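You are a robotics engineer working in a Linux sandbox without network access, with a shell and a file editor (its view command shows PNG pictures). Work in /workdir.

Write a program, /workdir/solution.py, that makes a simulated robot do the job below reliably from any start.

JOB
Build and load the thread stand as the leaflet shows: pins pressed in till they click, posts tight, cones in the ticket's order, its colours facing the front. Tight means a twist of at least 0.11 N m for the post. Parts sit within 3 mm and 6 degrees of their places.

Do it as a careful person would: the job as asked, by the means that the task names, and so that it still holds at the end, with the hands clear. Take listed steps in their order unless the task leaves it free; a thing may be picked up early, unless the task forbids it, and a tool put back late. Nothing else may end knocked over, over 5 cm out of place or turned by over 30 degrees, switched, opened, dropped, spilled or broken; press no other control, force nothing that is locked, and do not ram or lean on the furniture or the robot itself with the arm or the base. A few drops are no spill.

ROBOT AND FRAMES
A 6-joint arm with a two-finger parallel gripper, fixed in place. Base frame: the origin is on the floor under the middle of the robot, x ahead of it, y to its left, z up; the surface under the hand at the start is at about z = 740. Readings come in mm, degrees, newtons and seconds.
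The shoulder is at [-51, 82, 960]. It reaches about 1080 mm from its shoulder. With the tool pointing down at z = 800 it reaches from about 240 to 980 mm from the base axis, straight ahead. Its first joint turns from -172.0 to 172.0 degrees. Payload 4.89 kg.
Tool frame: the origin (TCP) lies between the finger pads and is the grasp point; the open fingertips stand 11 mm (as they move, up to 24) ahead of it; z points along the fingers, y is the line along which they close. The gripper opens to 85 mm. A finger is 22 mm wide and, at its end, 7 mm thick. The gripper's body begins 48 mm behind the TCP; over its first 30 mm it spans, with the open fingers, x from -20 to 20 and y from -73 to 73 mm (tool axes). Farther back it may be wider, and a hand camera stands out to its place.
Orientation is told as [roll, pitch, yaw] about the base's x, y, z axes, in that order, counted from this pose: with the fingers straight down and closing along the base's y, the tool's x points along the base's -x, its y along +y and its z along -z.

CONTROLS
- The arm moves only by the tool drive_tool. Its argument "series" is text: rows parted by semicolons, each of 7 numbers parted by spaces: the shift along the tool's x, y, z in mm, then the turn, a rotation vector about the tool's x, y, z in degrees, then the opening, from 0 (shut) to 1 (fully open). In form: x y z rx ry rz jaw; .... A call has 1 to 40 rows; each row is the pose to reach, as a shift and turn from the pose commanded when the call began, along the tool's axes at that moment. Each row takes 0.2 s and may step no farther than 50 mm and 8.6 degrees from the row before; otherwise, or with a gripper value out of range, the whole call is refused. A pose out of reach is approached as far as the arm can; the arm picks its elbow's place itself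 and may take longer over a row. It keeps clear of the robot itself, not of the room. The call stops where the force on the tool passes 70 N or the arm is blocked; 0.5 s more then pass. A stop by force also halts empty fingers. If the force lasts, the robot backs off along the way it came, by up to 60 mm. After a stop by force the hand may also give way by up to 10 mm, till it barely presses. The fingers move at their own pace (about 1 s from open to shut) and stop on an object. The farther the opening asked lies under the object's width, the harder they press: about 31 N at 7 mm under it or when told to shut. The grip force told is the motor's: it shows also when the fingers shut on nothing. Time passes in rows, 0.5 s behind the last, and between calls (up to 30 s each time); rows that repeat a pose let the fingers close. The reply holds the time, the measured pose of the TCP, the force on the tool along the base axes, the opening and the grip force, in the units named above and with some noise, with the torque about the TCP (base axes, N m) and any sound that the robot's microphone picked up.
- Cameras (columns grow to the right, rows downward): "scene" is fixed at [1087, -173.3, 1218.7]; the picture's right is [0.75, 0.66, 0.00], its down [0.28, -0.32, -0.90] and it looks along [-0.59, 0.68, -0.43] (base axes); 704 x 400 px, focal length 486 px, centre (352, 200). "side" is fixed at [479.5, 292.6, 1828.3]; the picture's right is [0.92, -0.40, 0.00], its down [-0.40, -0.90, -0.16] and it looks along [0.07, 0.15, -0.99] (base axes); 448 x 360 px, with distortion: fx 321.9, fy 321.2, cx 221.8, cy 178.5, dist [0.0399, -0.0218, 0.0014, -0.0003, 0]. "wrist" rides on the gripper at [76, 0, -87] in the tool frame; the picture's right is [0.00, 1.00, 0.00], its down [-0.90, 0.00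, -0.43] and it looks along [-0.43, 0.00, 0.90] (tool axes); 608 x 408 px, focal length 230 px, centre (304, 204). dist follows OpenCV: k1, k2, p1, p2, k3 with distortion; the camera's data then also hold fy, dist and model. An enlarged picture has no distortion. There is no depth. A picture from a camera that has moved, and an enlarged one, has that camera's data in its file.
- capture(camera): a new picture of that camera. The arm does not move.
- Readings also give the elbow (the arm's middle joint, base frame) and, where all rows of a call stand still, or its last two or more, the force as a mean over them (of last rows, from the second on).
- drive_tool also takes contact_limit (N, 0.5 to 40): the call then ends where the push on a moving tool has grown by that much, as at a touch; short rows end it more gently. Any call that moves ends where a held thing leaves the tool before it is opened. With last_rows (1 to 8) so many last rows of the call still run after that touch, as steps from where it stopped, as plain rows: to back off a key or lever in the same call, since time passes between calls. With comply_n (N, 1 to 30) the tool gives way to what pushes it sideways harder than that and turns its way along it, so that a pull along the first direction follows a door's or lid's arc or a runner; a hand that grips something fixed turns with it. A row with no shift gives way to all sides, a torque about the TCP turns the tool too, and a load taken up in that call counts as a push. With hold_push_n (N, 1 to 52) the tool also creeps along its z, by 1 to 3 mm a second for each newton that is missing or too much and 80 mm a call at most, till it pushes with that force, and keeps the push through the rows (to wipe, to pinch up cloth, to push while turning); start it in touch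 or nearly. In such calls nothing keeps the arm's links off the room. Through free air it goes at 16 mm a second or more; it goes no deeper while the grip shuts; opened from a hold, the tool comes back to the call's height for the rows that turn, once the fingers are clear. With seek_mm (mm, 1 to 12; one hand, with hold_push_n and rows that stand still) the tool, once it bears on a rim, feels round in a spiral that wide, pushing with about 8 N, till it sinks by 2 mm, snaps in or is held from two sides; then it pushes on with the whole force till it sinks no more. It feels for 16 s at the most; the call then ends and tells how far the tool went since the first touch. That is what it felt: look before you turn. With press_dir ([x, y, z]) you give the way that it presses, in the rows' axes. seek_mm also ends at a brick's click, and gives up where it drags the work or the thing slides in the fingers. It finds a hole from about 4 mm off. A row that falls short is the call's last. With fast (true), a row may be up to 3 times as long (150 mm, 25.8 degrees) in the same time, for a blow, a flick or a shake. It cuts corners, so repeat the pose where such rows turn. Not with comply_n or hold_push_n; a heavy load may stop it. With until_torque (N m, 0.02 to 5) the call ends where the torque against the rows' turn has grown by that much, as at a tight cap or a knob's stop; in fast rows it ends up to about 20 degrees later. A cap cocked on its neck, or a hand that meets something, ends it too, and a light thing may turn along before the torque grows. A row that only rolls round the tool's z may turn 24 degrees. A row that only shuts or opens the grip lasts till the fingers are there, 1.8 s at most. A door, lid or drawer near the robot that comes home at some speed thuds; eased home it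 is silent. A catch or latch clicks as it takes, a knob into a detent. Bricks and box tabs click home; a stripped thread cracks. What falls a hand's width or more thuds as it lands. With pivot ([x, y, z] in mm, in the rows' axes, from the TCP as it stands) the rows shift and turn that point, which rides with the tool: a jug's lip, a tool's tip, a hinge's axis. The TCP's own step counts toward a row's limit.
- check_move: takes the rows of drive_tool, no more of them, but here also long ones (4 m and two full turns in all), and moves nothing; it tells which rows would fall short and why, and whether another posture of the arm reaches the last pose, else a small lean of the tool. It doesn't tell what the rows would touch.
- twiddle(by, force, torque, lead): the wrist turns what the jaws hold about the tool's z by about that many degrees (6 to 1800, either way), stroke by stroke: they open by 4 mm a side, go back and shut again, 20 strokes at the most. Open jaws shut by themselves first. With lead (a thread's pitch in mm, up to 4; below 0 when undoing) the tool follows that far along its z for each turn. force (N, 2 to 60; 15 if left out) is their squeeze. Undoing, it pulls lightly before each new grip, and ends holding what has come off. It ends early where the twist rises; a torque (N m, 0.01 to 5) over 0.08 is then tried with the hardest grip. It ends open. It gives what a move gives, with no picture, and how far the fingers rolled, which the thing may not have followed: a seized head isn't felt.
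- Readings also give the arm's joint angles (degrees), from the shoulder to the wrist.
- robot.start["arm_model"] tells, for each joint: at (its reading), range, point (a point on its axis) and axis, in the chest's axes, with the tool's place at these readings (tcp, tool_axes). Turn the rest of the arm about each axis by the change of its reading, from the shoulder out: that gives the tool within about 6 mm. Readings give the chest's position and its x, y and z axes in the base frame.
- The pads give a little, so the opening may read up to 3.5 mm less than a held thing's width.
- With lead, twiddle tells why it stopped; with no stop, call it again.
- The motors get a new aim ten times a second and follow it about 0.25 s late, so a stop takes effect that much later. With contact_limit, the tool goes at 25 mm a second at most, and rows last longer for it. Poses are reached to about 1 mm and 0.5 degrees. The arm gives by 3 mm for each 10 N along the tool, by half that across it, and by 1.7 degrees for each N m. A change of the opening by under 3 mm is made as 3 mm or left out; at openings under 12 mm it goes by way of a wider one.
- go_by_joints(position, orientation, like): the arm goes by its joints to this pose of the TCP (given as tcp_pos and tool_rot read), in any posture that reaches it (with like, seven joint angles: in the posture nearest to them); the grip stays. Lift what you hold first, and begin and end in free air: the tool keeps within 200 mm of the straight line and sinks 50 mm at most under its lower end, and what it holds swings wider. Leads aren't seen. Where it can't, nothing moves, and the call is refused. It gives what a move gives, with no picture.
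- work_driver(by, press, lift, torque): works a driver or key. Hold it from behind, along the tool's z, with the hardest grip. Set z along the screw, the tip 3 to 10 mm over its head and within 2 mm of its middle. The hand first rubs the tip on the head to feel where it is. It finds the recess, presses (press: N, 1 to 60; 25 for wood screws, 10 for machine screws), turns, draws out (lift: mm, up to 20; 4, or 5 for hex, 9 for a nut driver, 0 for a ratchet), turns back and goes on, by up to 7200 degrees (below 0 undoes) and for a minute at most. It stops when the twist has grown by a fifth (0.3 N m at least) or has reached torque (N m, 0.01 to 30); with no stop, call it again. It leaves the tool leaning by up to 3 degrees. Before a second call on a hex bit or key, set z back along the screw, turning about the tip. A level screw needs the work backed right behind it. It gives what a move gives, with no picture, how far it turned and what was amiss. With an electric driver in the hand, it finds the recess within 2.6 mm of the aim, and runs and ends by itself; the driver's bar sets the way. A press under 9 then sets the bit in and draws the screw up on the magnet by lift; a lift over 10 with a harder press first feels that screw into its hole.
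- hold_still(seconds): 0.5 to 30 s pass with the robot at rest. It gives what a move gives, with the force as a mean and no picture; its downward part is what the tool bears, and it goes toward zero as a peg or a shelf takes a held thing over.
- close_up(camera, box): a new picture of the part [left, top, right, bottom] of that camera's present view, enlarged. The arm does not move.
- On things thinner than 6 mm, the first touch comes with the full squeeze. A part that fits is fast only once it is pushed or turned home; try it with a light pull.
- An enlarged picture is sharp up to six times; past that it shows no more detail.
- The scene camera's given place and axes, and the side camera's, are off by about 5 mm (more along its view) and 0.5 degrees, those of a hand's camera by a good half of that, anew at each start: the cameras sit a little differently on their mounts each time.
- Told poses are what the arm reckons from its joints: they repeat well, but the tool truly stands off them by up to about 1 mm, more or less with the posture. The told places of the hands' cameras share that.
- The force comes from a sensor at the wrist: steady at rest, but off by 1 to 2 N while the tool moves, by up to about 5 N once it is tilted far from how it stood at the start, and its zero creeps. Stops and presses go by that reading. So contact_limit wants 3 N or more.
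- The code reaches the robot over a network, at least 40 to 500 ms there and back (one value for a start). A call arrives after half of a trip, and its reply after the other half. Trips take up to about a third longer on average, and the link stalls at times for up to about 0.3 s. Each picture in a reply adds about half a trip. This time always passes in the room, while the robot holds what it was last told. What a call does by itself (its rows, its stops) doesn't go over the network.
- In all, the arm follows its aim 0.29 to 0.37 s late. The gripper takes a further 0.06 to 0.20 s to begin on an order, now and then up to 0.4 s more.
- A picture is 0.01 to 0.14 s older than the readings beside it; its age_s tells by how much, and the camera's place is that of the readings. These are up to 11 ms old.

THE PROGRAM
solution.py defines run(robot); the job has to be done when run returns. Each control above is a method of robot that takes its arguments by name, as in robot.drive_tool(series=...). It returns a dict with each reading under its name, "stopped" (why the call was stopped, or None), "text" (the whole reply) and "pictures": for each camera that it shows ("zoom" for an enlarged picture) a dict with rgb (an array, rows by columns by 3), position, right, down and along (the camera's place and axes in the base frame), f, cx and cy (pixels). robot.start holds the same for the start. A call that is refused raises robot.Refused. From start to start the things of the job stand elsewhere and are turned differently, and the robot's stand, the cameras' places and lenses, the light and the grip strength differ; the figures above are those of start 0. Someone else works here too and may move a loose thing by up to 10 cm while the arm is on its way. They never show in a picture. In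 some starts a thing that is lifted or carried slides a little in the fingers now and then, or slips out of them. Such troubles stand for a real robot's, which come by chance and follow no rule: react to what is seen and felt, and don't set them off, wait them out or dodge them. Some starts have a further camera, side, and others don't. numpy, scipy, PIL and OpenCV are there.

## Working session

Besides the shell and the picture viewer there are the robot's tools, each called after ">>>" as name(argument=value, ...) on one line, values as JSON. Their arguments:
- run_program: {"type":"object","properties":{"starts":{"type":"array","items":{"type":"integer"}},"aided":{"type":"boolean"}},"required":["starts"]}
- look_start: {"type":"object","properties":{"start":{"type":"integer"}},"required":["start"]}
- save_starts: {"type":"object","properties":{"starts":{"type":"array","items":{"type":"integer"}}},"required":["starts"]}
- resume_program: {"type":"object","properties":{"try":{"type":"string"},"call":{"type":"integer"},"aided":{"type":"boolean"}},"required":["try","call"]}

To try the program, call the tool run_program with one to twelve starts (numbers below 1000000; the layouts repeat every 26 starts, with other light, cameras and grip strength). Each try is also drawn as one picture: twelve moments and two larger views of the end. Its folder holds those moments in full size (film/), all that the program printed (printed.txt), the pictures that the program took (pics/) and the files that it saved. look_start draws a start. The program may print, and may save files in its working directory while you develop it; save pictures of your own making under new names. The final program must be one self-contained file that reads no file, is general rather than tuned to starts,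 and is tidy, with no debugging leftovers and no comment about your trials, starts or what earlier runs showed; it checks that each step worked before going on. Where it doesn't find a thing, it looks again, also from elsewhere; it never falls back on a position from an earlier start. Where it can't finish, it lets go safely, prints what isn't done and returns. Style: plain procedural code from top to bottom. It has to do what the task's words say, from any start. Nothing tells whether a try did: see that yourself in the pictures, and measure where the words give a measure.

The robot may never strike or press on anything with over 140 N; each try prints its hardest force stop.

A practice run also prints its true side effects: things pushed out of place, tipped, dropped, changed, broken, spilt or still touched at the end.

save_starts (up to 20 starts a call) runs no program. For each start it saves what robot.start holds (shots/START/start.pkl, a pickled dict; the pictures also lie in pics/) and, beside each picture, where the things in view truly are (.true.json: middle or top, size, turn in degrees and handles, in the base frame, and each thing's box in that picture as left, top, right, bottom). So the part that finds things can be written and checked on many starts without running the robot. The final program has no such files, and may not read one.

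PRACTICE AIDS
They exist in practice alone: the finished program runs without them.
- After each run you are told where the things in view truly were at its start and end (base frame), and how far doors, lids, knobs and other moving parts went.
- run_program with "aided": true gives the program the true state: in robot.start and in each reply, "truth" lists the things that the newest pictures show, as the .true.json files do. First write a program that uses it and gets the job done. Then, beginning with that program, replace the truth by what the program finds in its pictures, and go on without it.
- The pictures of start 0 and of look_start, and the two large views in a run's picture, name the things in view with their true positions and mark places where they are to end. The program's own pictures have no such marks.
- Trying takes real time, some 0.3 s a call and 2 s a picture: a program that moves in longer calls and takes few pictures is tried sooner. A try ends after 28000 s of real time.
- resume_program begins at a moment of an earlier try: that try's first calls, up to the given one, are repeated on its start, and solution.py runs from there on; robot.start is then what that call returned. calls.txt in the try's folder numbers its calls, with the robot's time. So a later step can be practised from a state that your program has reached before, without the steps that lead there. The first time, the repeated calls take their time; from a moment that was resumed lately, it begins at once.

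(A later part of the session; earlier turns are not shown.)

```bash
cd /workdir && cat src/a_core.py src/b_models.py
```

```text
"""Builds and loads the thread stand: pins, posts, cone seats, cones, guide rail, ticket."""
import itertools
from types import SimpleNamespace

import cv2
import numpy as np
from scipy.optimize import least_squares, linear_sum_assignment
from scipy.spatial.transform import Rotation

TABLE = 740.0

# What the program knows: the robot's last reply and aim, the camera's mount, the things.
state = SimpleNamespace()


class Trouble(Exception):
    """A step did not work out, but may be tried again."""


class Failure(Exception):
    """The job cannot be finished."""


# ---------------------------------------------------------------- poses (4 x 4, mm)

def shift(x=0.0, y=0.0, z=0.0):
    pose = np.eye(4)
    pose[:3, 3] = x, y, z
    return pose


def turn(x=0.0, y=0.0, z=0.0):
    pose = np.eye(4)
    pose[:3, :3] = Rotation.from_rotvec([x, y, z], degrees=True).as_matrix()
    return pose


def twist(six):
    return shift(*six[:3]) @ turn(*six[3:])


def untwist(pose):
    return np.r_[pose[:3, 3], Rotation.from_matrix(pose[:3, :3]).as_rotvec(degrees=True)]


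def inverse(pose):
    return np.linalg.inv(pose)


def apply(pose, points):
    return np.asarray(points, float) @ pose[:3, :3].T + pose[:3, 3]


def heading(vector):
    return np.degrees(np.arctan2(vector[1], vector[0]))


def wrap(angle):
    return (angle + 180) % 360 - 180


def apart(a, b):
    return np.hypot(*(a[:2, 3] - b[:2, 3]))


def tilt_of(pose):
    return np.degrees(np.arccos(np.clip(pose[2, 2], -1, 1)))


def unit(vector):
    return vector / max(np.linalg.norm(vector), 1e-9)


# ---------------------------------------------------------------- pictures

def develop(shot, mount):
    told = shift(*shot["position"])
    told[:3, :3] = np.column_stack([shot["right"], shot["down"], shot["along"]])
    return dict(told=told, eye=told @ mount, f=shot["f"], centre=np.array([shot["cx"], shot["cy"]]) - 0.5,
                log=np.log(shot["rgb"].astype(np.float32) + 20), clear=np.ones(shot["rgb"].shape[:2], np.float32))


def project(pic, points):
    local = apply(inverse(pic["eye"]), points)
    return pic["centre"] + pic["f"] * local[..., :2] / np.maximum(local[..., 2:], 1.0)


def sample(image, pixels):
    """The image at these pixels; NaN outside of it."""
    grid = pixels.reshape(-1, pixels.shape[-2], 2).astype(np.float32)
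    values = np.concatenate([cv2.remap(image, grid[i:i + 30000], None, cv2.INTER_LINEAR, borderValue=(np.nan,) * 3)
                             for i in range(0, len(grid), 30000)])
    return values.reshape(pixels.shape[:-1] + image.shape[2:])


# ---------------------------------------------------------------- edge models
# A model is an array of edge samples: point, tangent, and by how much the log colour
# on the tangent's left (the inside of a ring or outline) exceeds that on its right.
# A contrast of zero stands for an edge of either sense, as on shiny metal.

def edge_rows(points, tangents, contrast):
    return np.hstack([points, np.broadcast_to(tangents, points.shape), np.broadcast_to(contrast, points.shape)])


def line(a, b, contrast, count=8):
    a, b = np.array(a, float), np.array(b, float)
    return edge_rows(a + np.outer((np.arange(count) + 0.5) / count, b - a), (b - a) / np.linalg.norm(b - a), contrast)


def ring(radius, z, contrast, count=20, x=0.0, y=0.0, facing=0.0, span=360.0):
    a = np.radians(facing + span * ((np.arange(count) + 0.5) / count - 0.5))
    points = np.column_stack([x + radius * np.cos(a), y + radius * np.sin(a), 0 * a + z])
    return edge_rows(points, np.column_stack([-np.sin(a), np.cos(a), 0 * a]), contrast)


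def flanks(eye, r0, z0, r1, z1, contrast, count=8, x=0.0, y=0.0):
    """The two sides of an upright round body, as seen from eye."""
    facing = np.arctan2(eye[1] - y, eye[0] - x)
    level = r0 + (r1 - r0) * (eye[2] - z0) / (z1 - z0)
    spread = np.arccos(np.clip(level / max(np.hypot(eye[0] - x, eye[1] - y), 1.0), -0.9, 0.9))
    ends = [[(x + r * np.cos(a), y + r * np.sin(a), z) for r, z in ((r0, z0), (r1, z1))]
            for a in (facing + spread, facing - spread)]
    return np.vstack([line(*ends[0], contrast, count), line(*ends[1][::-1], contrast, count)])


def outline(eye, x0, x1, y0, y1, top, foot, contrast, pitch=10.0):
    """A box's outline: sides that face the eye count at the height foot, the others at top."""
    sides = [((x0, y0), (x1, y0), eye[1] < y0), ((x1, y0), (x1, y1), eye[0] > x1),
             ((x1, y1), (x0, y1), eye[1] > y1), ((x0, y1), (x0, y0), eye[0] < x0)]
    return np.vstack([line((*a, foot if near else top), (*b, foot if near else top), contrast,
                           int(np.clip(np.hypot(b[0] - a[0], b[1] - a[1]) / pitch, 6, 16))) for a, b, near in sides])


def moved_model(model, pose):
    """The model of a thing that stands at this pose in another frame."""
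    def edges(eye):
        rows = model(apply(inverse(pose), eye))
        return np.hstack([apply(pose, rows[:, :3]), rows[:, 3:6] @ pose[:3, :3].T, rows[:, 6:]])
    return edges


def lay_out(pic, model, pose):
    """A model's points, their pixels, the edges' normals in the picture, and the contrasts."""
    rows = model(apply(inverse(pose), pic["eye"][:3, 3]))
    pixels = project(pic, apply(pose, rows[:, :3]))
    along = project(pic, apply(pose, rows[:, :3] + 0.1 * rows[:, 3:6])) - pixels
    normals = along[:, ::-1] * [1, -1] / np.maximum(np.linalg.norm(along, axis=1, keepdims=True), 1e-9)
    return rows[:, :3], pixels, normals, rows[:, 6:]


def strength(image, pixels, normals, contrast, width):
    """The colour step across each edge sample, as a share of the step expected."""
    step = np.nan_to_num(sample(image, pixels + width * normals) - sample(image, pixels - width * normals))
    size = (contrast ** 2).sum(-1)
    return np.where(size > 0, (step * contrast).sum(-1) / np.maximum(size, 1e-9), np.linalg.norm(step, axis=-1) / 0.2)


def agreement(image, pixels, normals, contrast, width):
    return np.clip(strength(image, pixels, normals, contrast, width), -1, 1)


def pixel_size(pic, pose):
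    return max(apply(inverse(pic["eye"]), pose[:3, 3])[2], 60.0) / pic["f"]


def search(pic, model, pose, reach, swing=0.0, step=1.0):
    """The best match among poses up to reach mm and swing degrees from this one, in its own plane."""
    width = max(1.2, step / pixel_size(pic, pose))
    image = cv2.GaussianBlur(pic["log"], (0, 0), 0.5 * width)
    ticks = np.arange(-reach, reach + step / 2, step)
    offsets = np.array([(x, y, 0) for x in ticks for y in ticks])
    extent = np.linalg.norm(lay_out(pic, model, pose)[0][:, :2], axis=1).max()
    best = (-1.0, pose)
    for angle in np.linspace(-swing, swing, 1 + 2 * int(np.ceil(np.radians(swing) * extent / step / 1.5))):
        turned = pose @ turn(z=angle)
        points, _, normals, contrast = lay_out(pic, model, turned)
        scores = agreement(image, project(pic, apply(turned, points + offsets[:, None])), normals, contrast, width).mean(1)
        if scores.max() > best[0]:
            best = (scores.max(), turned @ shift(*offsets[scores.argmax()]))
    return best[1], best[0]


def snap(pic, model, pose, reach):
    """Model points with the edge pixels found within reach mm of them, their normals and weights."""
    points, pixels, normals, contrast = lay_out(pic, model, pose)
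    half = max(2.0, reach / pixel_size(pic, pose))
    ticks = np.arange(-half, half + 0.1, 0.25)
    image = cv2.GaussianBlur(pic["log"], (0, 0), 0.8)
    slope = strength(image, pixels + ticks[:, None, None] * normals, normals, contrast, 1.0)
    peak = slope.argmax(0)
    weights = np.clip(slope.max(0) * 1.5, 0, 1) * (peak > 0) * (peak < len(ticks) - 1) * (sample(pic["clear"], pixels) > 0.5)
    return points, pixels + ticks[peak, None] * normals, normals, weights


def refine(pics, model, pose, slack, reach=1.5):
    """Fit a pose to the edges. slack: how far it may shift and turn along its own six axes."""
    slack = np.array(slack, float)
    free = np.flatnonzero(slack)
    change = np.zeros(6)

    def misfit(values):
        change[free] = values
        moved = pose @ twist(change)
        return np.concatenate([weights * ((project(pic, apply(moved, points)) - pixels) * normals).sum(1)
                               for pic, (points, pixels, normals, weights) in zip(pics, found)] + [values / slack[free]])

    for near in (reach, reach / 2, reach / 3):
        found = [snap(pic, model, pose @ twist(change), near) for pic in pics]
        change[free] = least_squares(misfit, change[free].copy(), loss="soft_l1", f_scale=0.5).x
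    return pose @ twist(change)


def match(pic, model, pose):
    """The share of a model's edges that the picture shows at this pose; hidden ones count less."""
    _, pixels, normals, contrast = lay_out(pic, model, pose)
    width = max(1.5, 0.6 / pixel_size(pic, pose))
    shown = sample(pic["clear"], pixels) > 0.5
    scores = agreement(cv2.GaussianBlur(pic["log"], (0, 0), 0.5 * width), pixels, normals, contrast, width)
    return scores[shown].sum() / (shown.sum() + 0.3 * (~shown).sum())


def fit(pic, model, pose, reach, swing=0.0, step=1.0):
    pose, _ = search(pic, model, pose, reach, swing, step)
    pose = refine([pic], model, pose, (5, 5, 0, 0, 0, swing), 1.5 * step)
    return pose, match(pic, model, pose)
# ---------------------------------------------------------------- the things of the job
# A thing's origin is the middle of its foot, its -y side is its front. The base's origin
# lies on its top, amid the holes.

BRIGHT = np.array([0.2, 0.2, 0.2])
WOOD = np.array([0.25, 0.05, -0.15])
PURPLE = np.array([-0.15, -0.35, 0.05])
EITHER = np.zeros(3)

ROUND = ("pin", "post", "seat", "cone")
BASE_HEIGHT = 20.0
HOLES = (-93.0, -31.0, 31.0, 93.0)
STUDS = (-148.0, 148.0)
SLOT = -46.0
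HOLDER_PINS = [shift(x, -30, 14) for x in (75, 25, -25, -75)]
HOLDER_POSTS = [shift(x, 30, 4) for x in (60, -60)]
LEAFLET_LEAN = 30.0


def hole_edges(eye):
    return ring(3.9, -0.8, -1.5 * BRIGHT, 16)


def base_edges(eye):
    return np.vstack([outline(eye, -170, 170, -58, 40, 0, 0, BRIGHT),
                      outline(eye, -35.6, 35.6, SLOT - 7, SLOT + 7, 14, 0, 2 * PURPLE - BRIGHT)])


def holder_edges(eye):
    return outline(eye, -100, 100, -52, 52, 26, 26, WOOD)


def stand_edges(eye):
    return outline(eye, -40, 40, -20, 20, 8, 8, WOOD, 6)


def racked_ticket_edges(eye):
    """The ticket's stand, which holds it to within a millimetre."""
    return np.vstack([outline(eye, -40, 40, -20, 20, 0, 0, WOOD, 5), outline(eye, -35.6, 35.6, -7, 7, 14, 14, EITHER, 8)])


def leaflet_edges(eye):
    up = np.array([0, np.sin(np.radians(LEAFLET_LEAN)), np.cos(np.radians(LEAFLET_LEAN))])
    left, right = np.array([-215, 0, 1.0]), np.array([215, 0, 1.0])
    return np.vstack([line(left, right, BRIGHT, 24), line(right, right + 120 * up, BRIGHT), line(left + 120 * up, left, BRIGHT)])


def pin_edges(eye):
    return np.vstack([ring(3, 69, EITHER, 10), flanks(eye, 6, 14, 6, 58, EITHER), ring(6, 12, EITHER, 8, facing=heading(eye), span=170)])


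def post_edges(eye):
    return np.vstack([ring(2.2, 165, EITHER, 10), ring(10.8, 149, EITHER, 20), flanks(eye, 7, 30, 7, 120, EITHER)])


def seat_edges(eye):
    return np.vstack([ring(22, 0, -BRIGHT, 12, facing=heading(eye), span=170), ring(22, 4, -BRIGHT, 12, facing=heading(eye) + 180, span=170),
                      ring(6.8, 22, -0.3 * BRIGHT, 8)])


def cone_edges(eye):
    return np.vstack([ring(5, 85, -2 * BRIGHT, 12), ring(8, 85, BRIGHT, 12), flanks(eye, 22, 6, 17.7, 70, EITHER, 6)])


def eyelet_edges(eye):
    return np.vstack([ring(5.5, 12.5, BRIGHT - PURPLE, 8, x) for x in HOLES])


def rail_edges(eye):
    return np.vstack([outline(eye, -163, 163, -11, 11, 12, 0, PURPLE), eyelet_edges(eye)])


# ---------------------------------------------------------------- the shapes of the parts and of the hand

def lathe(*profile):
    """The corners of a convex round piece with this profile of (radius, z)."""
    return np.vstack([ring(radius, z, EITHER, 24)[:, :3] for radius, z in profile])


def brick(half_x, half_y, z0, z1):
    return np.array([(x, y, z) for x in (-half_x, half_x) for y in (-half_y, half_y) for z in (z0, z1)], float)


def beads(a, b, radius):
    """Spheres (x, y, z, radius) that fill a rod from a to b."""
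    count = 1 + int(np.ceil(np.linalg.norm(np.subtract(b, a)) / radius / 1.3))
    return [(*point, radius) for point in np.linspace(a, b, count)]


def wreath(radius, z, size, count):
    return [(*row[:3], size) for row in ring(radius - size, z, EITHER, count)]


# The convex pieces that make up each part's outline; of a cone, only the thread counts.
PIECES = {"pin": [lathe((2.5, 0), (3.5, 2), (3.5, 12)), lathe((6, 12), (6, 58), (3, 69))],
          "post": [lathe((7, 0), (7, 132)), lathe((11, 132), (11, 149)), lathe((4, 149), (4, 158), (2.2, 165))],
          "seat": [lathe((22, 0), (22, 4.5)), lathe((12.5, 4), (12.5, 18), (9.5, 22))],
          "cone": [lathe((22, 5), (17.7, 73))],
          "rail": [brick(163, 11, 0, 12)],
          "ticket": [brick(30, 1, 0, 48)]}

MIDDLES = {kind: (np.vstack(pieces).min(0) + np.vstack(pieces).max(0)) / 2 for kind, pieces in PIECES.items()}

PART_BEADS = {"pin": np.array(beads((0, 0, 17), (0, 0, 56), 6) + [(0, 0, 3.5, 3.5), (0, 0, 65.5, 3.5)]),
              "post": np.array(beads((0, 0, 7), (0, 0, 132), 7) + beads((0, 0, 138), (0, 0, 143), 11) + [(0, 0, 162, 3)]),
              "seat": np.array(wreath(22, 2.2, 2.2, 16) + wreath(11.5, 18, 4, 8)),
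              "cone": np.array(wreath(23.5, 3, 3, 16) + beads((0, 0, 24), (0, 0, 45), 20) + wreath(18, 69, 4, 12) + [(0, 0, 77, 8)]),
              "rail": np.array([(x, y, 6, 6) for x in np.linspace(-157, 157, 21) for y in (-5, 5)]),
              "ticket": np.array([(x, 0, z, 1) for x in np.linspace(-29, 29, 7) for z in np.linspace(1, 47, 6)])}


def silhouette(kind, eye):
    """The edges of a part's outline as seen from eye, however it lies."""
    ahead = unit(MIDDLES[kind] - eye)
    right = unit(np.cross(ahead, (0.3, 0.5, 0.81)))

    def flat(points):
        return (1000 * (points - eye) @ np.column_stack([right, np.cross(right, ahead)]) / ((points - eye) @ ahead)[:, None]).astype(np.float32)

    loops = [piece[cv2.convexHull(flat(piece), returnPoints=False)[:, 0]] for piece in PIECES[kind]]
    pitch = np.ptp(np.vstack(loops), axis=0).max() / 25
    rows = []
    for loop in loops:
        sides = np.roll(loop, -1, 0) - loop
        ends = np.cumsum(np.linalg.norm(sides, axis=1))
        marks = np.arange(pitch / 2, ends[-1], pitch)
        index = np.searchsorted(ends, marks)
        tangents = sides[index] / np.linalg.norm(sides[index], axis=1, keepdims=True)
        points = loop[index] + sides[index] - tangents * (ends[index] - marks)[:, None]
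        others = [flat(other) for other in loops if other is not loop]
        free = [all(cv2.pointPolygonTest(other, point.tolist(), True) < -0.5 for other in others) for point in flat(points)]
        rows.append(edge_rows(points, tangents, EITHER)[free])
    return np.vstack(rows)


def finger_beads(opening):
    angle = np.arctan2(37, 44) - np.arcsin((opening / 2 - 5.7) / np.hypot(37, 44))
    c, s = np.cos(angle), np.sin(angle)
    knuckle = np.array([opening / 2 + 7.5, -77 + 37 * s + 44 * c])
    elbow = np.array([30.6 + 31.5 * c + 6.1 * s, -83 + 31.5 * s - 6.1 * c])
    heel = knuckle + [18, -6.5]
    links = [(knuckle + [-3.7, 41], knuckle + [-3.7, 10], 3.7, 11), (knuckle + [1, 36], knuckle, 4, 8), (knuckle, heel, 6, 13.5),
             (heel, elbow, 6, 10), (elbow, (30.6, -83), 6, 10), (knuckle, (13.2, -77), 6, 19.5)]
    return np.array([bead for a, b, radius, half in links for x in (radius - half, half - radius) for side in (-1, 1)
                     for bead in beads((x, side * a[0], a[1]), (x, side * b[0], b[1]), radius)])


def finger_length(opening):
    """How far the fingertips stand ahead of the TCP."""
    return finger_beads(opening)[0, 2] + 3.7


BODY_BEADS = np.array(beads((0, 0, -112), (0, 0, -190), 39) + beads((0, 0, -210), (0, 0, -250), 55)
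                      + beads((0, -22, -85), (0, 22, -85), 21) + beads((0, -10, -66), (0, 10, -66), 18)
                      + beads((84, 0, -98), (38, 0, -122), 18) + beads((-42, 0, -92), (-42, 0, -108), 21))


def hand_beads(opening):
    return np.vstack([finger_beads(opening), BODY_BEADS])
```

View /tmp/ticket.png

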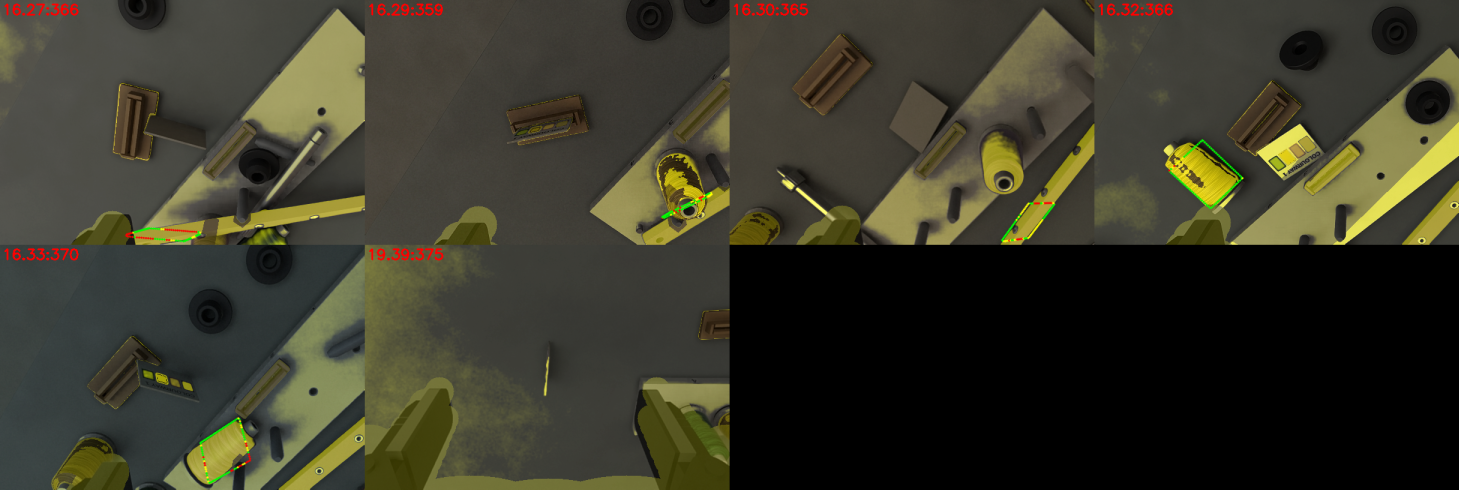

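```bash
cd /workdir && cat src/c_detect.py src/d_world.py
```

```text
# ---------------------------------------------------------------- finding things in wide pictures

CELL = 2.0
CAMERA = shift(76, 0, -87) @ turn(y=-25.47) @ turn(z=90)


def cover_hand(pic, opening):
    """Notes which pixels show the room and not the hand."""
    clear = np.ones(pic["log"].shape[:2], np.uint8)
    for bead in np.vstack([finger_beads(opening), [(0, 0, -66, 20), (0, -15, -66, 20), (0, 15, -66, 20)]]):
        local = apply(inverse(CAMERA), bead[:3])
        if local[2] > 20:
            middle = pic["centre"] + pic["f"] * local[:2] / local[2]
            size = pic["f"] * (bead[3] + 2) * np.linalg.norm(local) / local[2] ** 2
            cv2.circle(clear, tuple(int(v) for v in middle), int(size), 0, -1)
    pic["clear"] = clear.astype(np.float32)


def in_view(pic, points):
    """Whether the picture shows these places well: steeply from above and not behind the hand."""
    away = points - pic["eye"][:3, 3]
    steep = np.linalg.norm(away[..., :2], axis=-1) < -1.2 * away[..., 2]
    return steep & (sample(pic["clear"], project(pic, points)) > 0.99)


def plan_view(pic, z):
    """The picture laid flat on the level z: each cell's place, colour against the table's, and validity."""
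    ticks = np.arange(-1.2, 1.2, CELL / (pic["eye"][2, 3] - TABLE)) * (pic["eye"][2, 3] - TABLE)
    x, y = np.meshgrid(ticks + pic["eye"][0, 3], ticks + pic["eye"][1, 3])
    places = np.dstack([x, y, 0 * x + z])
    valid = in_view(pic, places)
    colours = np.nan_to_num(sample(pic["log"], project(pic, places)))
    if "table" not in pic:
        shown = colours[valid]
        pic["table"] = np.median(shown[shown.mean(1) < np.percentile(shown.mean(1), 70)], axis=0)
    return places, (colours - pic["table"]) * valid[..., None], valid


def is_white(tint):
    return (tint.min(-1) > 0.25) & (np.ptp(tint, axis=-1) < 0.3)


def is_wood(tint):
    return (tint[..., 0] - tint[..., 1] > 0.15) & (tint[..., 1] - tint[..., 2] > 0.1) & (tint[..., 1] - tint[..., 2] < 0.62)


def is_purple(tint):
    return (tint[..., 2] - tint[..., 1] > 0.28) & (tint[..., 0] - tint[..., 1] > 0.08)


def is_black(tint):
    return (tint.max(-1) < -0.3) & (np.ptp(tint, axis=-1) < 0.25)


def peaks(scores, least, spacing):
    """Rows and columns of the local maxima over least, best first."""
    scores, found = scores.copy(), []
    while scores.max() > least and len(found) < 8:
        row, column = np.unravel_index(scores.argmax(), scores.shape)
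        found.append((row, column))
        cv2.circle(scores, (int(column), int(row)), int(spacing / CELL), -1.0, -1)
    return found


def disc_mean(image, outer, inner=-1.0):
    ticks = np.arange(-int(outer / CELL) - 1, int(outer / CELL) + 2) * CELL
    radius = np.hypot(*np.meshgrid(ticks, ticks))
    kernel = ((radius <= outer) & (radius > inner)).astype(np.float32)
    return cv2.filter2D(image.astype(np.float32), -1, kernel / kernel.sum())


def find_boxes(pic, colour, z, length, width, least):
    """Rough poses of rectangles of this colour and size on the level z."""
    places, tint, _ = plan_view(pic, z)
    mask = colour(tint).astype(np.float32)
    size = len(mask)
    inner = (int(length / CELL) | 1, int(width / CELL) | 1)
    outer = (inner[0] + 8, inner[1] + 8)
    rim = np.prod(outer) / np.prod(inner)
    best, angles = np.zeros_like(mask), np.zeros_like(mask)
    for angle in np.arange(0, 180, 3.0 if length > 300 else 6.0):
        rotation = cv2.getRotationMatrix2D((size / 2, size / 2), angle, 1)
        turned = cv2.warpAffine(mask, rotation, (size, size))
        within = cv2.blur(turned, inner)
        scores = within - (rim * cv2.blur(turned, outer) - within) / (rim - 1)
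        scores = cv2.warpAffine(scores, rotation, (size, size), flags=cv2.WARP_INVERSE_MAP | cv2.INTER_LINEAR)
        angles[scores > best] = angle
        best = np.maximum(best, scores)
    return [shift(*places[cell][:2], TABLE) @ turn(z=angles[cell]) for cell in peaks(best, least, length / 2)]


def find_bases(pic):
    return [shift(z=BASE_HEIGHT) @ pose @ turn(z=way) @ shift(y=9)
            for pose in find_boxes(pic, is_white, TABLE + BASE_HEIGHT, 340, 98, 0.45) for way in (0, 180)]


def find_holders(pic):
    return find_boxes(pic, is_wood, TABLE + 26, 200, 104, 0.45)


def find_stands(pic):
    return find_boxes(pic, is_wood, TABLE + 8, 80, 40, 0.35)


def find_rails(pic):
    return find_boxes(pic, is_purple, TABLE + 9, 326, 24, 0.45)


def find_seats(pic):
    places, tint, _ = plan_view(pic, TABLE + 4)
    black = is_black(tint)
    return [shift(*places[cell][:2], TABLE) for cell in peaks(disc_mean(black, 21) - disc_mean(black, 32, 25), 0.5, 35)]


def find_cones(pic):
    places, tint, _ = plan_view(pic, TABLE + 85)
    light = tint.min(-1)
    tube = disc_mean(light, 8, 5)
    scores = np.minimum(tube - disc_mean(light, 3), tube - disc_mean(light, 15, 10)) * (disc_mean(np.ptp(tint, axis=-1), 17, 10) > 0.15)
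    return [shift(*places[cell][:2], TABLE) for cell in peaks(scores, 0.15, 35)]


def find_leaflets(pic):
    return [search(pic, leaflet_edges, pose_of(one("base")) @ shift(0, 240, -BASE_HEIGHT), 180, 40, 6.0)[0]]


# kind: how many there are, rough finder, edge model, search swing in degrees, least match
KINDS = {"base": (1, find_bases, base_edges, 3, 0.74),
         "leaflet": (1, find_leaflets, leaflet_edges, 3, 0.5),
         "holder": (1, find_holders, holder_edges, 5, 0.62),
         "stand": (1, find_stands, stand_edges, 8, 0.62),
         "rail": (1, find_rails, rail_edges, 3, 0.7),
         "seat": (4, find_seats, seat_edges, 0, 0.7),
         "cone": (4, find_cones, cone_edges, 0, 0.68)}

LOOSE = ["holder", "stand", "rail", "seat", "cone"]


def chroma(colour):
    """A colour for comparing: its hue and saturation count more than its lightness."""
    return colour - 0.6 * colour.mean()


def thread_colour(pic, pose):
    points = np.vstack([ring(radius, 73, EITHER)[:, :3] for radius in (11, 13, 15)])
    return chroma(np.nanmedian(sample(pic["log"], project(pic, apply(pose, points))), axis=0) - pic["table"])


def patch_colours(pic, pose):
    """The four colours, from left to right, on the front of a ticket at this pose; None if it shows none."""
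    def seen(points):
        return sample(pic["log"], project(pic, apply(pose, points)))

    paper = np.percentile(seen([(x, -1, 35) for x in range(-27, 28, 3)]), 70, axis=0)
    colours = [np.median(seen([(x + dx, -1, z) for dx in (-2.5, 0, 2.5) for z in (21, 24, 27)]), axis=0) - paper for x in (-21, -7, 7, 21)]
    return [chroma(colour) for colour in colours] if sum(np.ptp(colour) > 0.2 for colour in colours) >= 3 else None


def pair_up(wanted, seen):
    """For each wanted colour, the index of the seen colour that goes with it."""
    return list(linear_sum_assignment(np.nan_to_num([[((a - b) ** 2).sum() for b in seen] for a in wanted]))[1])


def in_order(colours):
    return colours is not None and pair_up(state.order, colours) == [0, 1, 2, 3]


def detect(pic, kind):
    """The things of this kind that a wide picture shows."""
    _, finder, model, swing, least = KINDS[kind]
    fits = [fit(pic, model, pose, 10 if swing else 6, swing, 2.0) for pose in finder(pic)]
    return [dict(kind=kind, on=None, pose=pose, match=score, colour=thread_colour(pic, pose) if kind == "cone" else None)
            for pose, score in fits if score > least]
# ---------------------------------------------------------------- the things as known, and the room they leave
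# A thing is a dict: its kind, what it is on (None for the table), and its pose there.

def rod(radius, z0, z1, x=0.0):
    return shift(x=x, z=(z0 + z1) / 2), (radius, radius, (z1 - z0) / 2), radius


def block(half_x, half_y, z0, z1, y=0.0):
    return shift(y=y, z=(z0 + z1) / 2), (half_x, half_y, (z1 - z0) / 2), 0.0


SOLIDS = {"base": [block(170, 49, -20, 0, -9), block(36, 7, 0, 14, SLOT), rod(4, 0, 12, STUDS[0]), rod(4, 0, 12, STUDS[1])],
          "leaflet": [(turn(x=-LEAFLET_LEAN) @ shift(0, 21, 12), (216, 21, 14), 0.0), (turn(x=-LEAFLET_LEAN) @ shift(0, 20, 163), (217, 22, 139), 0.0),
                      block(217, 70, 0, 90, 125)],
          "holder": [block(100, 52, 0, 26)],
          "stand": [block(40, 20, 0, 8), block(36, 7, 0, 22)],
          "ticket": [block(30, 1, 0, 48)],
          "rail": [block(163, 11, 0, 12)],
          "pin": [rod(6, 0, 69)],
          "post": [rod(7, 0, 150), rod(11, 132, 149), rod(4, 149, 165)],
          "seat": [rod(22, 0, 5), rod(12.5, 0, 22)],
          "cone": [rod(23.5, 0, 8), rod(22, 0, 35), rod(20, 0, 73), rod(9, 0, 85)]}


def height_of(kind):
    return max(place[2, 3] + half[2] for place, half, _ in SOLIDS[kind])


def pose_of(thing):
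    return thing["pose"] if thing["on"] is None else pose_of(thing["on"]) @ thing["pose"]


def one(kind):
    return next((thing for thing in state.things if thing["kind"] == kind), None)


def installed(kind):
    return [thing for thing in state.things if thing["kind"] == kind and thing["on"] is one("base")]


def waiting(kind):
    return [thing for thing in state.things if thing["kind"] == kind and thing["on"] is not one("base")]


def forget(thing):
    state.things = [other for other in state.things if other is not thing]


def lose(part, pose):
    """Notes that a part has to be searched for, near this pose."""
    forget(part)
    state.held, state.lost = None, dict(part, on=None, pose=pose)


def distance(solid, pose, points):
    place, half, rounding = solid
    beyond = np.abs(apply(inverse(pose @ place), points)) - half
    flat = beyond[:, :2] + rounding
    flat = np.linalg.norm(np.maximum(flat, 0), axis=1) + np.minimum(flat.max(1), 0) - rounding
    return np.hypot(np.maximum(flat, 0), np.maximum(beyond[:, 2], 0)) + np.minimum(np.maximum(flat, beyond[:, 2]), 0)


def gap_to_things(points, ignore=(), most=100.0):
    """How far these points are from the known things, up to most."""
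    flat = points.reshape(-1, 3)
    low, high = flat.min(0), flat.max(0)
    gaps = np.full(len(flat), most)
    for thing in state.things:
        if not any(thing is other for other in ignore):
            for solid in SOLIDS[thing["kind"]]:
                middle = apply(pose_of(thing), solid[0][:3, 3])
                if np.linalg.norm(middle - np.clip(middle, low, high)) < np.linalg.norm(solid[1]) + most:
                    gaps = np.minimum(gaps, distance(solid, pose_of(thing), flat))
    return gaps.reshape(points.shape[:-1])


def gap_to_all(points, ignore=(), most=100.0):
    return np.minimum(gap_to_things(points, ignore, most), points[..., 2] - TABLE)


def beads_at(pose, spheres):
    return np.column_stack([apply(pose, spheres[:, :3]), spheres[:, 3]])


def clearance(poses, spheres, ignore=(), table=TABLE - 8):
    """The least room left between the things and the wrist with these spheres of the hand, at these poses."""
    spheres = np.vstack([beads_at(pose, spheres) for pose in poses] + [wrist_beads(pose) for pose in poses])
    return (np.minimum(gap_to_things(spheres[:, :3], ignore), spheres[:, 2] - table) - spheres[:, 3]).min()


def moving_beads(opening):
    """The hand with what it holds."""
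    if state.held is None:
        return hand_beads(opening)
    return np.vstack([hand_beads(opening), beads_at(state.held["pose"], PART_BEADS[state.held["kind"]] + [0, 0, 0, 4])])


def on_base(pose):
    x, y, _ = apply(inverse(pose_of(one("base"))), pose[:3, 3])
    return abs(x) < 175 and -63 < y < 45


def share_in_view(pic, thing):
    return in_view(pic, apply(thing["pose"], lay_out(pic, KINDS[thing["kind"]][2], thing["pose"])[0])).mean()


def take_stock(pics, kinds):
    """Brings the known things up to date with these wide pictures."""
    for kind in kinds:
        room = KINDS[kind][0] - (len(installed(kind)) if kind != "base" else 0)
        old = [thing for thing in state.things if thing["kind"] == kind and thing["on"] is None]
        found = []
        for new in sorted((new for pic in pics if room for new in detect(pic, kind)), key=lambda new: -new["match"]):
            if (kind == "base" or not on_base(new["pose"])) and all(apart(new["pose"], other["pose"]) > 30 for other in found):
                found.append(new)
        found = found[:room]
        missed = [thing for thing in old if all(apart(thing["pose"], new["pose"]) > 30 for new in found)]
        missed.sort(key=lambda thing: max(share_in_view(pic, thing) for pic in pics))
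        if KINDS[kind][0] == 1 and old and found:
            renew(old[0], found[0]["pose"])
        else:
            state.things = [thing for thing in state.things if not any(thing is other for other in old)]
            state.things += found + missed[:room - len(found)]


def renew(thing, pose):
    """Gives a known thing a newly seen pose, keeping which side is its front."""
    if thing["kind"] not in ("base", "leaflet") and pose[:3, 0] @ thing["pose"][:3, 0] < 0:
        pose = pose @ turn(z=180)
    thing["pose"] = pose
```

```bash
cd /workdir && cat src/e_motion.py src/f_survey.py
```

```text
# ---------------------------------------------------------------- moving the arm

FIRST_AXIS = np.array([60.0, 0.0])
DOWN = turn(y=180)


def hand_pose(point, yaw, lean=0.0):
    """Fingers down at this point; a lean swings them away from the camera's side."""
    return shift(*point) @ turn(z=yaw) @ DOWN @ turn(y=-lean)


def raised(pose, by):
    return shift(z=by) @ pose


def wrist_links(pose):
    """For this hand pose: where the wrist's last two axes meet, and the ways its two links lead from there to the forearm."""
    wrist = pose[:3, 3] - 242 * pose[:3, 2]
    out = wrist[:2] - FIRST_AXIS
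    first = np.arctan2(out[1], out[0]) - np.arcsin(min(1.0, 134 / np.hypot(*out)))
    across = np.array([np.sin(first), -np.cos(first), 0])
    return wrist, unit(np.cross(pose[:3, 2], across)), across


def wrist_beads(pose):
    wrist, inward, across = wrist_links(pose)
    return np.array([(*(wrist + 100 * inward + along * across), 58) for along in (-15, 60, 134)])


def arm_strain(pose):
    """How far the arm is stretched for this pose, and its last joint's angle."""
    wrist, inward, across = wrist_links(pose)
    return (np.linalg.norm(wrist + 100 * inward + 134 * across - [*FIRST_AXIS, state.shoulder]),
            heading([inward @ pose[:3, 0], -inward @ pose[:3, 1]]))


def reachable(pose):
    stretch, last = arm_strain(pose)
    return 330 < stretch < 800 and abs(last) < 155


def within_reach(pose):
    while arm_strain(pose)[0] > 804:
        inward = FIRST_AXIS - pose[:2, 3]
        pose = shift(*inward * 2 / np.linalg.norm(inward)) @ pose
    return pose


def unfold(pose):
    """A hand pose as place, yaw (counted so that the last joint keeps to its range) and swing."""
    _, _, z, w = Rotation.from_matrix((pose @ DOWN)[:3, :3]).as_quat()
    middle = heading(pose[:2, 3] - FIRST_AXIS) - 12
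    yaw = middle + wrap(2 * heading([w, z]) - middle)
    return np.r_[pose[:3, 3], yaw, untwist(turn(z=-yaw) @ pose @ DOWN)[3:5]]


def between(a, b, step=30.0):
    """Poses that lead straight from a to b, a row apart."""
    a, b = unfold(a), unfold(b)
    count = int(np.ceil(max(np.linalg.norm((b - a)[:3]) / step, np.linalg.norm((b - a)[3:]) / 8, 0.01)))
    return [shift(*v[:3]) @ turn(z=v[3]) @ turn(*v[4:]) @ DOWN for v in np.linspace(a, b, count + 1)[1:]]


def hand_now():
    return shift(*state.reply["tcp_pos"]) @ turn(z=state.reply["tool_rot"][2]) @ turn(y=state.reply["tool_rot"][1]) \
        @ turn(x=state.reply["tool_rot"][0]) @ DOWN


def call(control, **arguments):
    try:
        state.reply = {**state.reply, **getattr(state.robot, control)(**arguments)}
    except state.robot.Refused as refusal:
        raise Trouble(f"the robot refused a call: {refusal}") from None
    state.sounds += [line for line in state.reply["text"].splitlines() if line.startswith("heard")]
    dbg_call(control, arguments)  #D
    return state.reply


def check_grip():
    """Notices when the held part has left the fingers."""
    part = state.held
    if part and ("left the tool" in (state.reply["stopped"] or "") or state.reply["grip_width"] < 0.9):
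        state.aim = hand_now()
        lose(part, hand_now() @ part["pose"])
        raise Trouble(f"the {part['kind']} slipped out of the fingers")


def drive(poses, **options):
    """Drives through these poses and tells why the arm stopped short, if it did."""
    while poses:
        rows = [np.r_[untwist(inverse(state.aim) @ pose), state.opening / 85] for pose in poses[:40]]
        count = next((i for i, row in enumerate(rows) if np.linalg.norm(row[3:6]) > 160), len(rows))
        reply = call("drive_tool", series="; ".join(" ".join(f"{v:.3f}" for v in row) for row in rows[:count]), **options)
        check_grip()
        state.aim, poses = poses[count - 1], poses[count:]
        if reply["stopped"] or "hold_push_n" in options:
            state.aim = hand_now()
            return reply["stopped"]
    error = untwist(inverse(state.aim) @ hand_now())
    if np.linalg.norm(state.reply["force"]) < 4:
        state.aim = state.aim @ twist(error * (1.0 if np.abs(error).max() > 2 else 0.3))
    return None


def glide(poses):
    """Drives through free air."""
    stopped = drive(poses + poses[-1:] * 2)
    if stopped:
        raise Trouble(f"the arm was stopped: {stopped}")


def move(goal, step=30.0):
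    glide(between(state.aim, goal, step))


def feel(goal, limit=4.0, step=4.0):
    """Moves gently toward the goal and ends at a touch; tells whether there was one."""
    return drive(between(state.aim, goal, step) + [goal], contact_limit=limit) is not None


def set_opening(opening):
    state.opening = opening
    return drive([state.aim])


def withdraw(by):
    glide([within_reach(pose) for pose in between(state.aim, raised(state.aim, by), 15)])


def travel(goal, opening=None):
    """Goes straight up, across at the lowest height with room to spare, and straight down."""
    start = state.aim
    opening = state.opening if opening is None else opening
    spheres = np.vstack([moving_beads(state.reply["grip_width"]), finger_beads(opening)])
    for z in np.arange(max(start[2, 3], goal[2, 3]), 1250, 15):
        tops = [raised(pose, z - pose[2, 3]) for pose in (start, goal)]
        across = [within_reach(pose) for pose in tops[:1] + between(*tops)]
        if clearance(across, spheres) > 22:
            break
    if z > start[2, 3] + 1:
        glide([within_reach(pose) for pose in between(start, tops[0], 20)])
    state.opening = opening
    glide(across[1:])
    if z > goal[2, 3] + 1:
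        glide([within_reach(pose) for pose in between(tops[1], goal, 20)])


# ---------------------------------------------------------------- looking

def wide_picture():
    pic = develop(call("capture", camera="wrist")["pictures"]["wrist"], state.mount)
    cover_hand(pic, state.reply["grip_width"])
    dbg_pic(pic)  #D
    return pic


def close_picture(points, margin=12.0):
    """An enlarged picture that takes in these points."""
    lens = state.robot.start["pictures"]["wrist"]
    camera = dict(eye=hand_now() @ CAMERA @ state.mount, f=lens["f"], centre=np.array([lens["cx"], lens["cy"]]))
    pixels = project(camera, np.atleast_2d(points))
    size = 2 * camera["centre"]
    share = np.clip(((np.ptp(pixels, axis=0) + 2 * margin / pixel_size(camera, shift(*np.atleast_2d(points)[0]))) / size).max(), 1 / 6, 0.98)
    middle = np.clip((pixels.min(0) + pixels.max(0)) / 2, size * share / 2, size * (1 - share / 2))
    box = [int(round(v)) for v in (*(middle - size * share / 2), *(middle + size * share / 2))]
    pic = develop(call("close_up", camera="wrist", box=box)["pictures"]["zoom"], state.mount)
    cover_hand(pic, state.reply["grip_width"])
    dbg_pic(pic)  #D
    return pic


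def hover(pose):
    """Takes the open hand to this pose, or as near above it as reach and room allow."""
    while clearance([within_reach(pose)], hand_beads(85)) < 25:
        pose = raised(pose, 15)
    travel(within_reach(pose), 85.0)


def look_down(point, yaw, z=1050.0):
    """A wide picture from above this point."""
    hover(hand_pose((*point[:2], z), yaw) @ shift(x=-30))
    return wide_picture()
# ---------------------------------------------------------------- getting to know the bench

def base_pose():
    return pose_of(one("base"))


def base_yaw():
    """The hand's yaw that has the camera on the base's front side."""
    return heading(base_pose()[:2, 1])


def find_base():
    """Sweeps the bench, beginning where the scene camera looks."""
    scene = state.robot.start["pictures"]["scene"]
    middle = scene["position"] + scene["along"] * (TABLE - scene["position"][2]) / scene["along"][2]
    for radius in (680, 520):
        for offset in (0, -22, 22, -44, 44, -66):
            azimuth = np.clip(heading(middle[:2] - FIRST_AXIS) + offset, -60, 100)
            take_stock([look_down(apply(shift(*FIRST_AXIS) @ turn(z=azimuth), (radius, 0, 0)), azimuth, 1090)], ["base"])
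            if one("base"):
                return
    raise Failure("the base was not found")


def missing():
    return [kind for kind in KINDS if sum(thing["kind"] == kind for thing in state.things) < KINDS[kind][0]]


def survey():
    """Looks over the bench round the base, and from further places while things are missing."""
    pics = [look_down(apply(base_pose(), (u, v, 0)), base_yaw())
            for u, v in ((0, 90), (350, 60), (330, -130), (0, -130), (-400, -130), (-380, 90))]
    take_stock(pics[:1], ["leaflet"])
    take_stock(pics, LOOSE)
    for u, v, twisted in ((-480, 240, 60), (-220, 220, -60), (-600, -20, 60), (-200, -260, 60), (200, -260, -60),
                          (520, -60, -60), (250, 200, 60), (0, 160, 90)):
        if missing():
            pics.append(look_down(apply(base_pose(), (u, v, 0)), base_yaw() + twisted, 1070))
            take_stock(pics[-1:], LOOSE + ["leaflet"] * (one("leaflet") is None))
    if set(missing()) & set(LOOSE):
        raise Failure("not found: " + ", ".join(missing()))
    return pics


def fill_holder(pics):
    """Notes the pins and posts in the holder, and the ticket in its stand."""
    holder, stand = one("holder"), one("stand")
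    holder["pose"] = max((holder["pose"] @ turn(z=way) for way in (0, 180)),
                         key=lambda pose: sum(match(pic, pin_edges, pose @ place) for pic in pics for place in HOLDER_PINS))
    state.things += [dict(kind="pin", on=holder, pose=place) for place in HOLDER_PINS]
    state.things += [dict(kind="post", on=holder, pose=place) for place in HOLDER_POSTS]
    state.things.append(dict(kind="ticket", on=stand, pose=shift(z=8)))


def calibrate():
    """Finds how the wrist camera really sits, from the base's holes seen from several sides."""
    sightings = []
    for u, height, twisted in ((-110, 190, -45), (0, 190, -90), (0, 80, -90), (0, 80, 0), (0, 300, 0), (0, 190, 90), (0, 80, 90), (110, 190, 45)):
        pose = hand_pose(apply(base_pose(), (u, 0, height)), base_yaw() + twisted)
        if not reachable(pose) or clearance([pose], hand_beads(85)) < 25:
            continue
        travel(pose, 85.0)
        pic = close_picture(apply(base_pose(), [(x, 0, 0) for x in HOLES]), 25)
        guess, _ = search(pic, lambda eye: np.vstack([ring(3.9, -0.8, -1.5 * BRIGHT, 12, x) for x in HOLES]), base_pose(), 14, 2, 1.0)
        for x in HOLES:
            hole, score = fit(pic, hole_edges, guess @ shift(x), 3, 0, 0.6)
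            if score > 0.8:
                sightings.append((pic, x, project(pic, hole[:3, 3])))
    if len(sightings) < 12:
        raise Failure("the base's holes were not seen well enough")

    def misfit(values):
        base = base_pose() @ twist([*values[6:8], 0, 0, 0, values[8]])
        errors = [(project(dict(pic, eye=pic["told"] @ twist(values[:6])), apply(base, (x, 0, 0))) - pixel) * pixel_size(pic, base)
                  for pic, x, pixel in sightings]
        return np.r_[np.concatenate(errors), values[:6] / [25, 25, 25, 3, 3, 3]]

    values = least_squares(misfit, np.zeros(9), loss="soft_l1", f_scale=0.3).x
    dbg("calib", len(sightings), values, np.std(misfit(values)))  #D
    state.mount = twist(values[:6])
    one("base")["pose"] = base_pose() @ twist([*values[6:8], 0, 0, 0, values[8]])


def check_base(pic):
    """Makes sure of the base's place, for it stands loose. Tells whether it has been moved."""
    seen, score = max((fit(pic, base_edges, base_pose(), *effort) for effort in ((6, 1, 1.0), (100, 20, 5.0))), key=lambda option: option[1])
    seen, score = fit(pic, base_edges, seen, 4, 1, 1.0)
    change = untwist(inverse(base_pose()) @ seen)
    dbg("base", score, match(pic, base_edges, base_pose()), change[[0, 1, 5]])  #D
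    moved = score > max(0.5, match(pic, base_edges, base_pose()) + 0.15) and np.hypot(*change[:2]) + 2 * abs(change[5]) > 2.5
    if moved:
        dbg("BASE MOVED")  #D
        one("base")["pose"] = seen
    return moved


def get_bearings():
    find_base()
    pics = survey()
    fill_holder(pics)
    calibrate()
    for pic in pics:
        pic["eye"] = pic["told"] @ state.mount
    take_stock(pics, LOOSE)
    state.table = np.median([pic["table"] for pic in pics], axis=0)
    state.bench = cv2.convexHull(np.array([pose_of(thing)[:2, 3] for thing in state.things], np.float32))
    dbg_world()  #D
```

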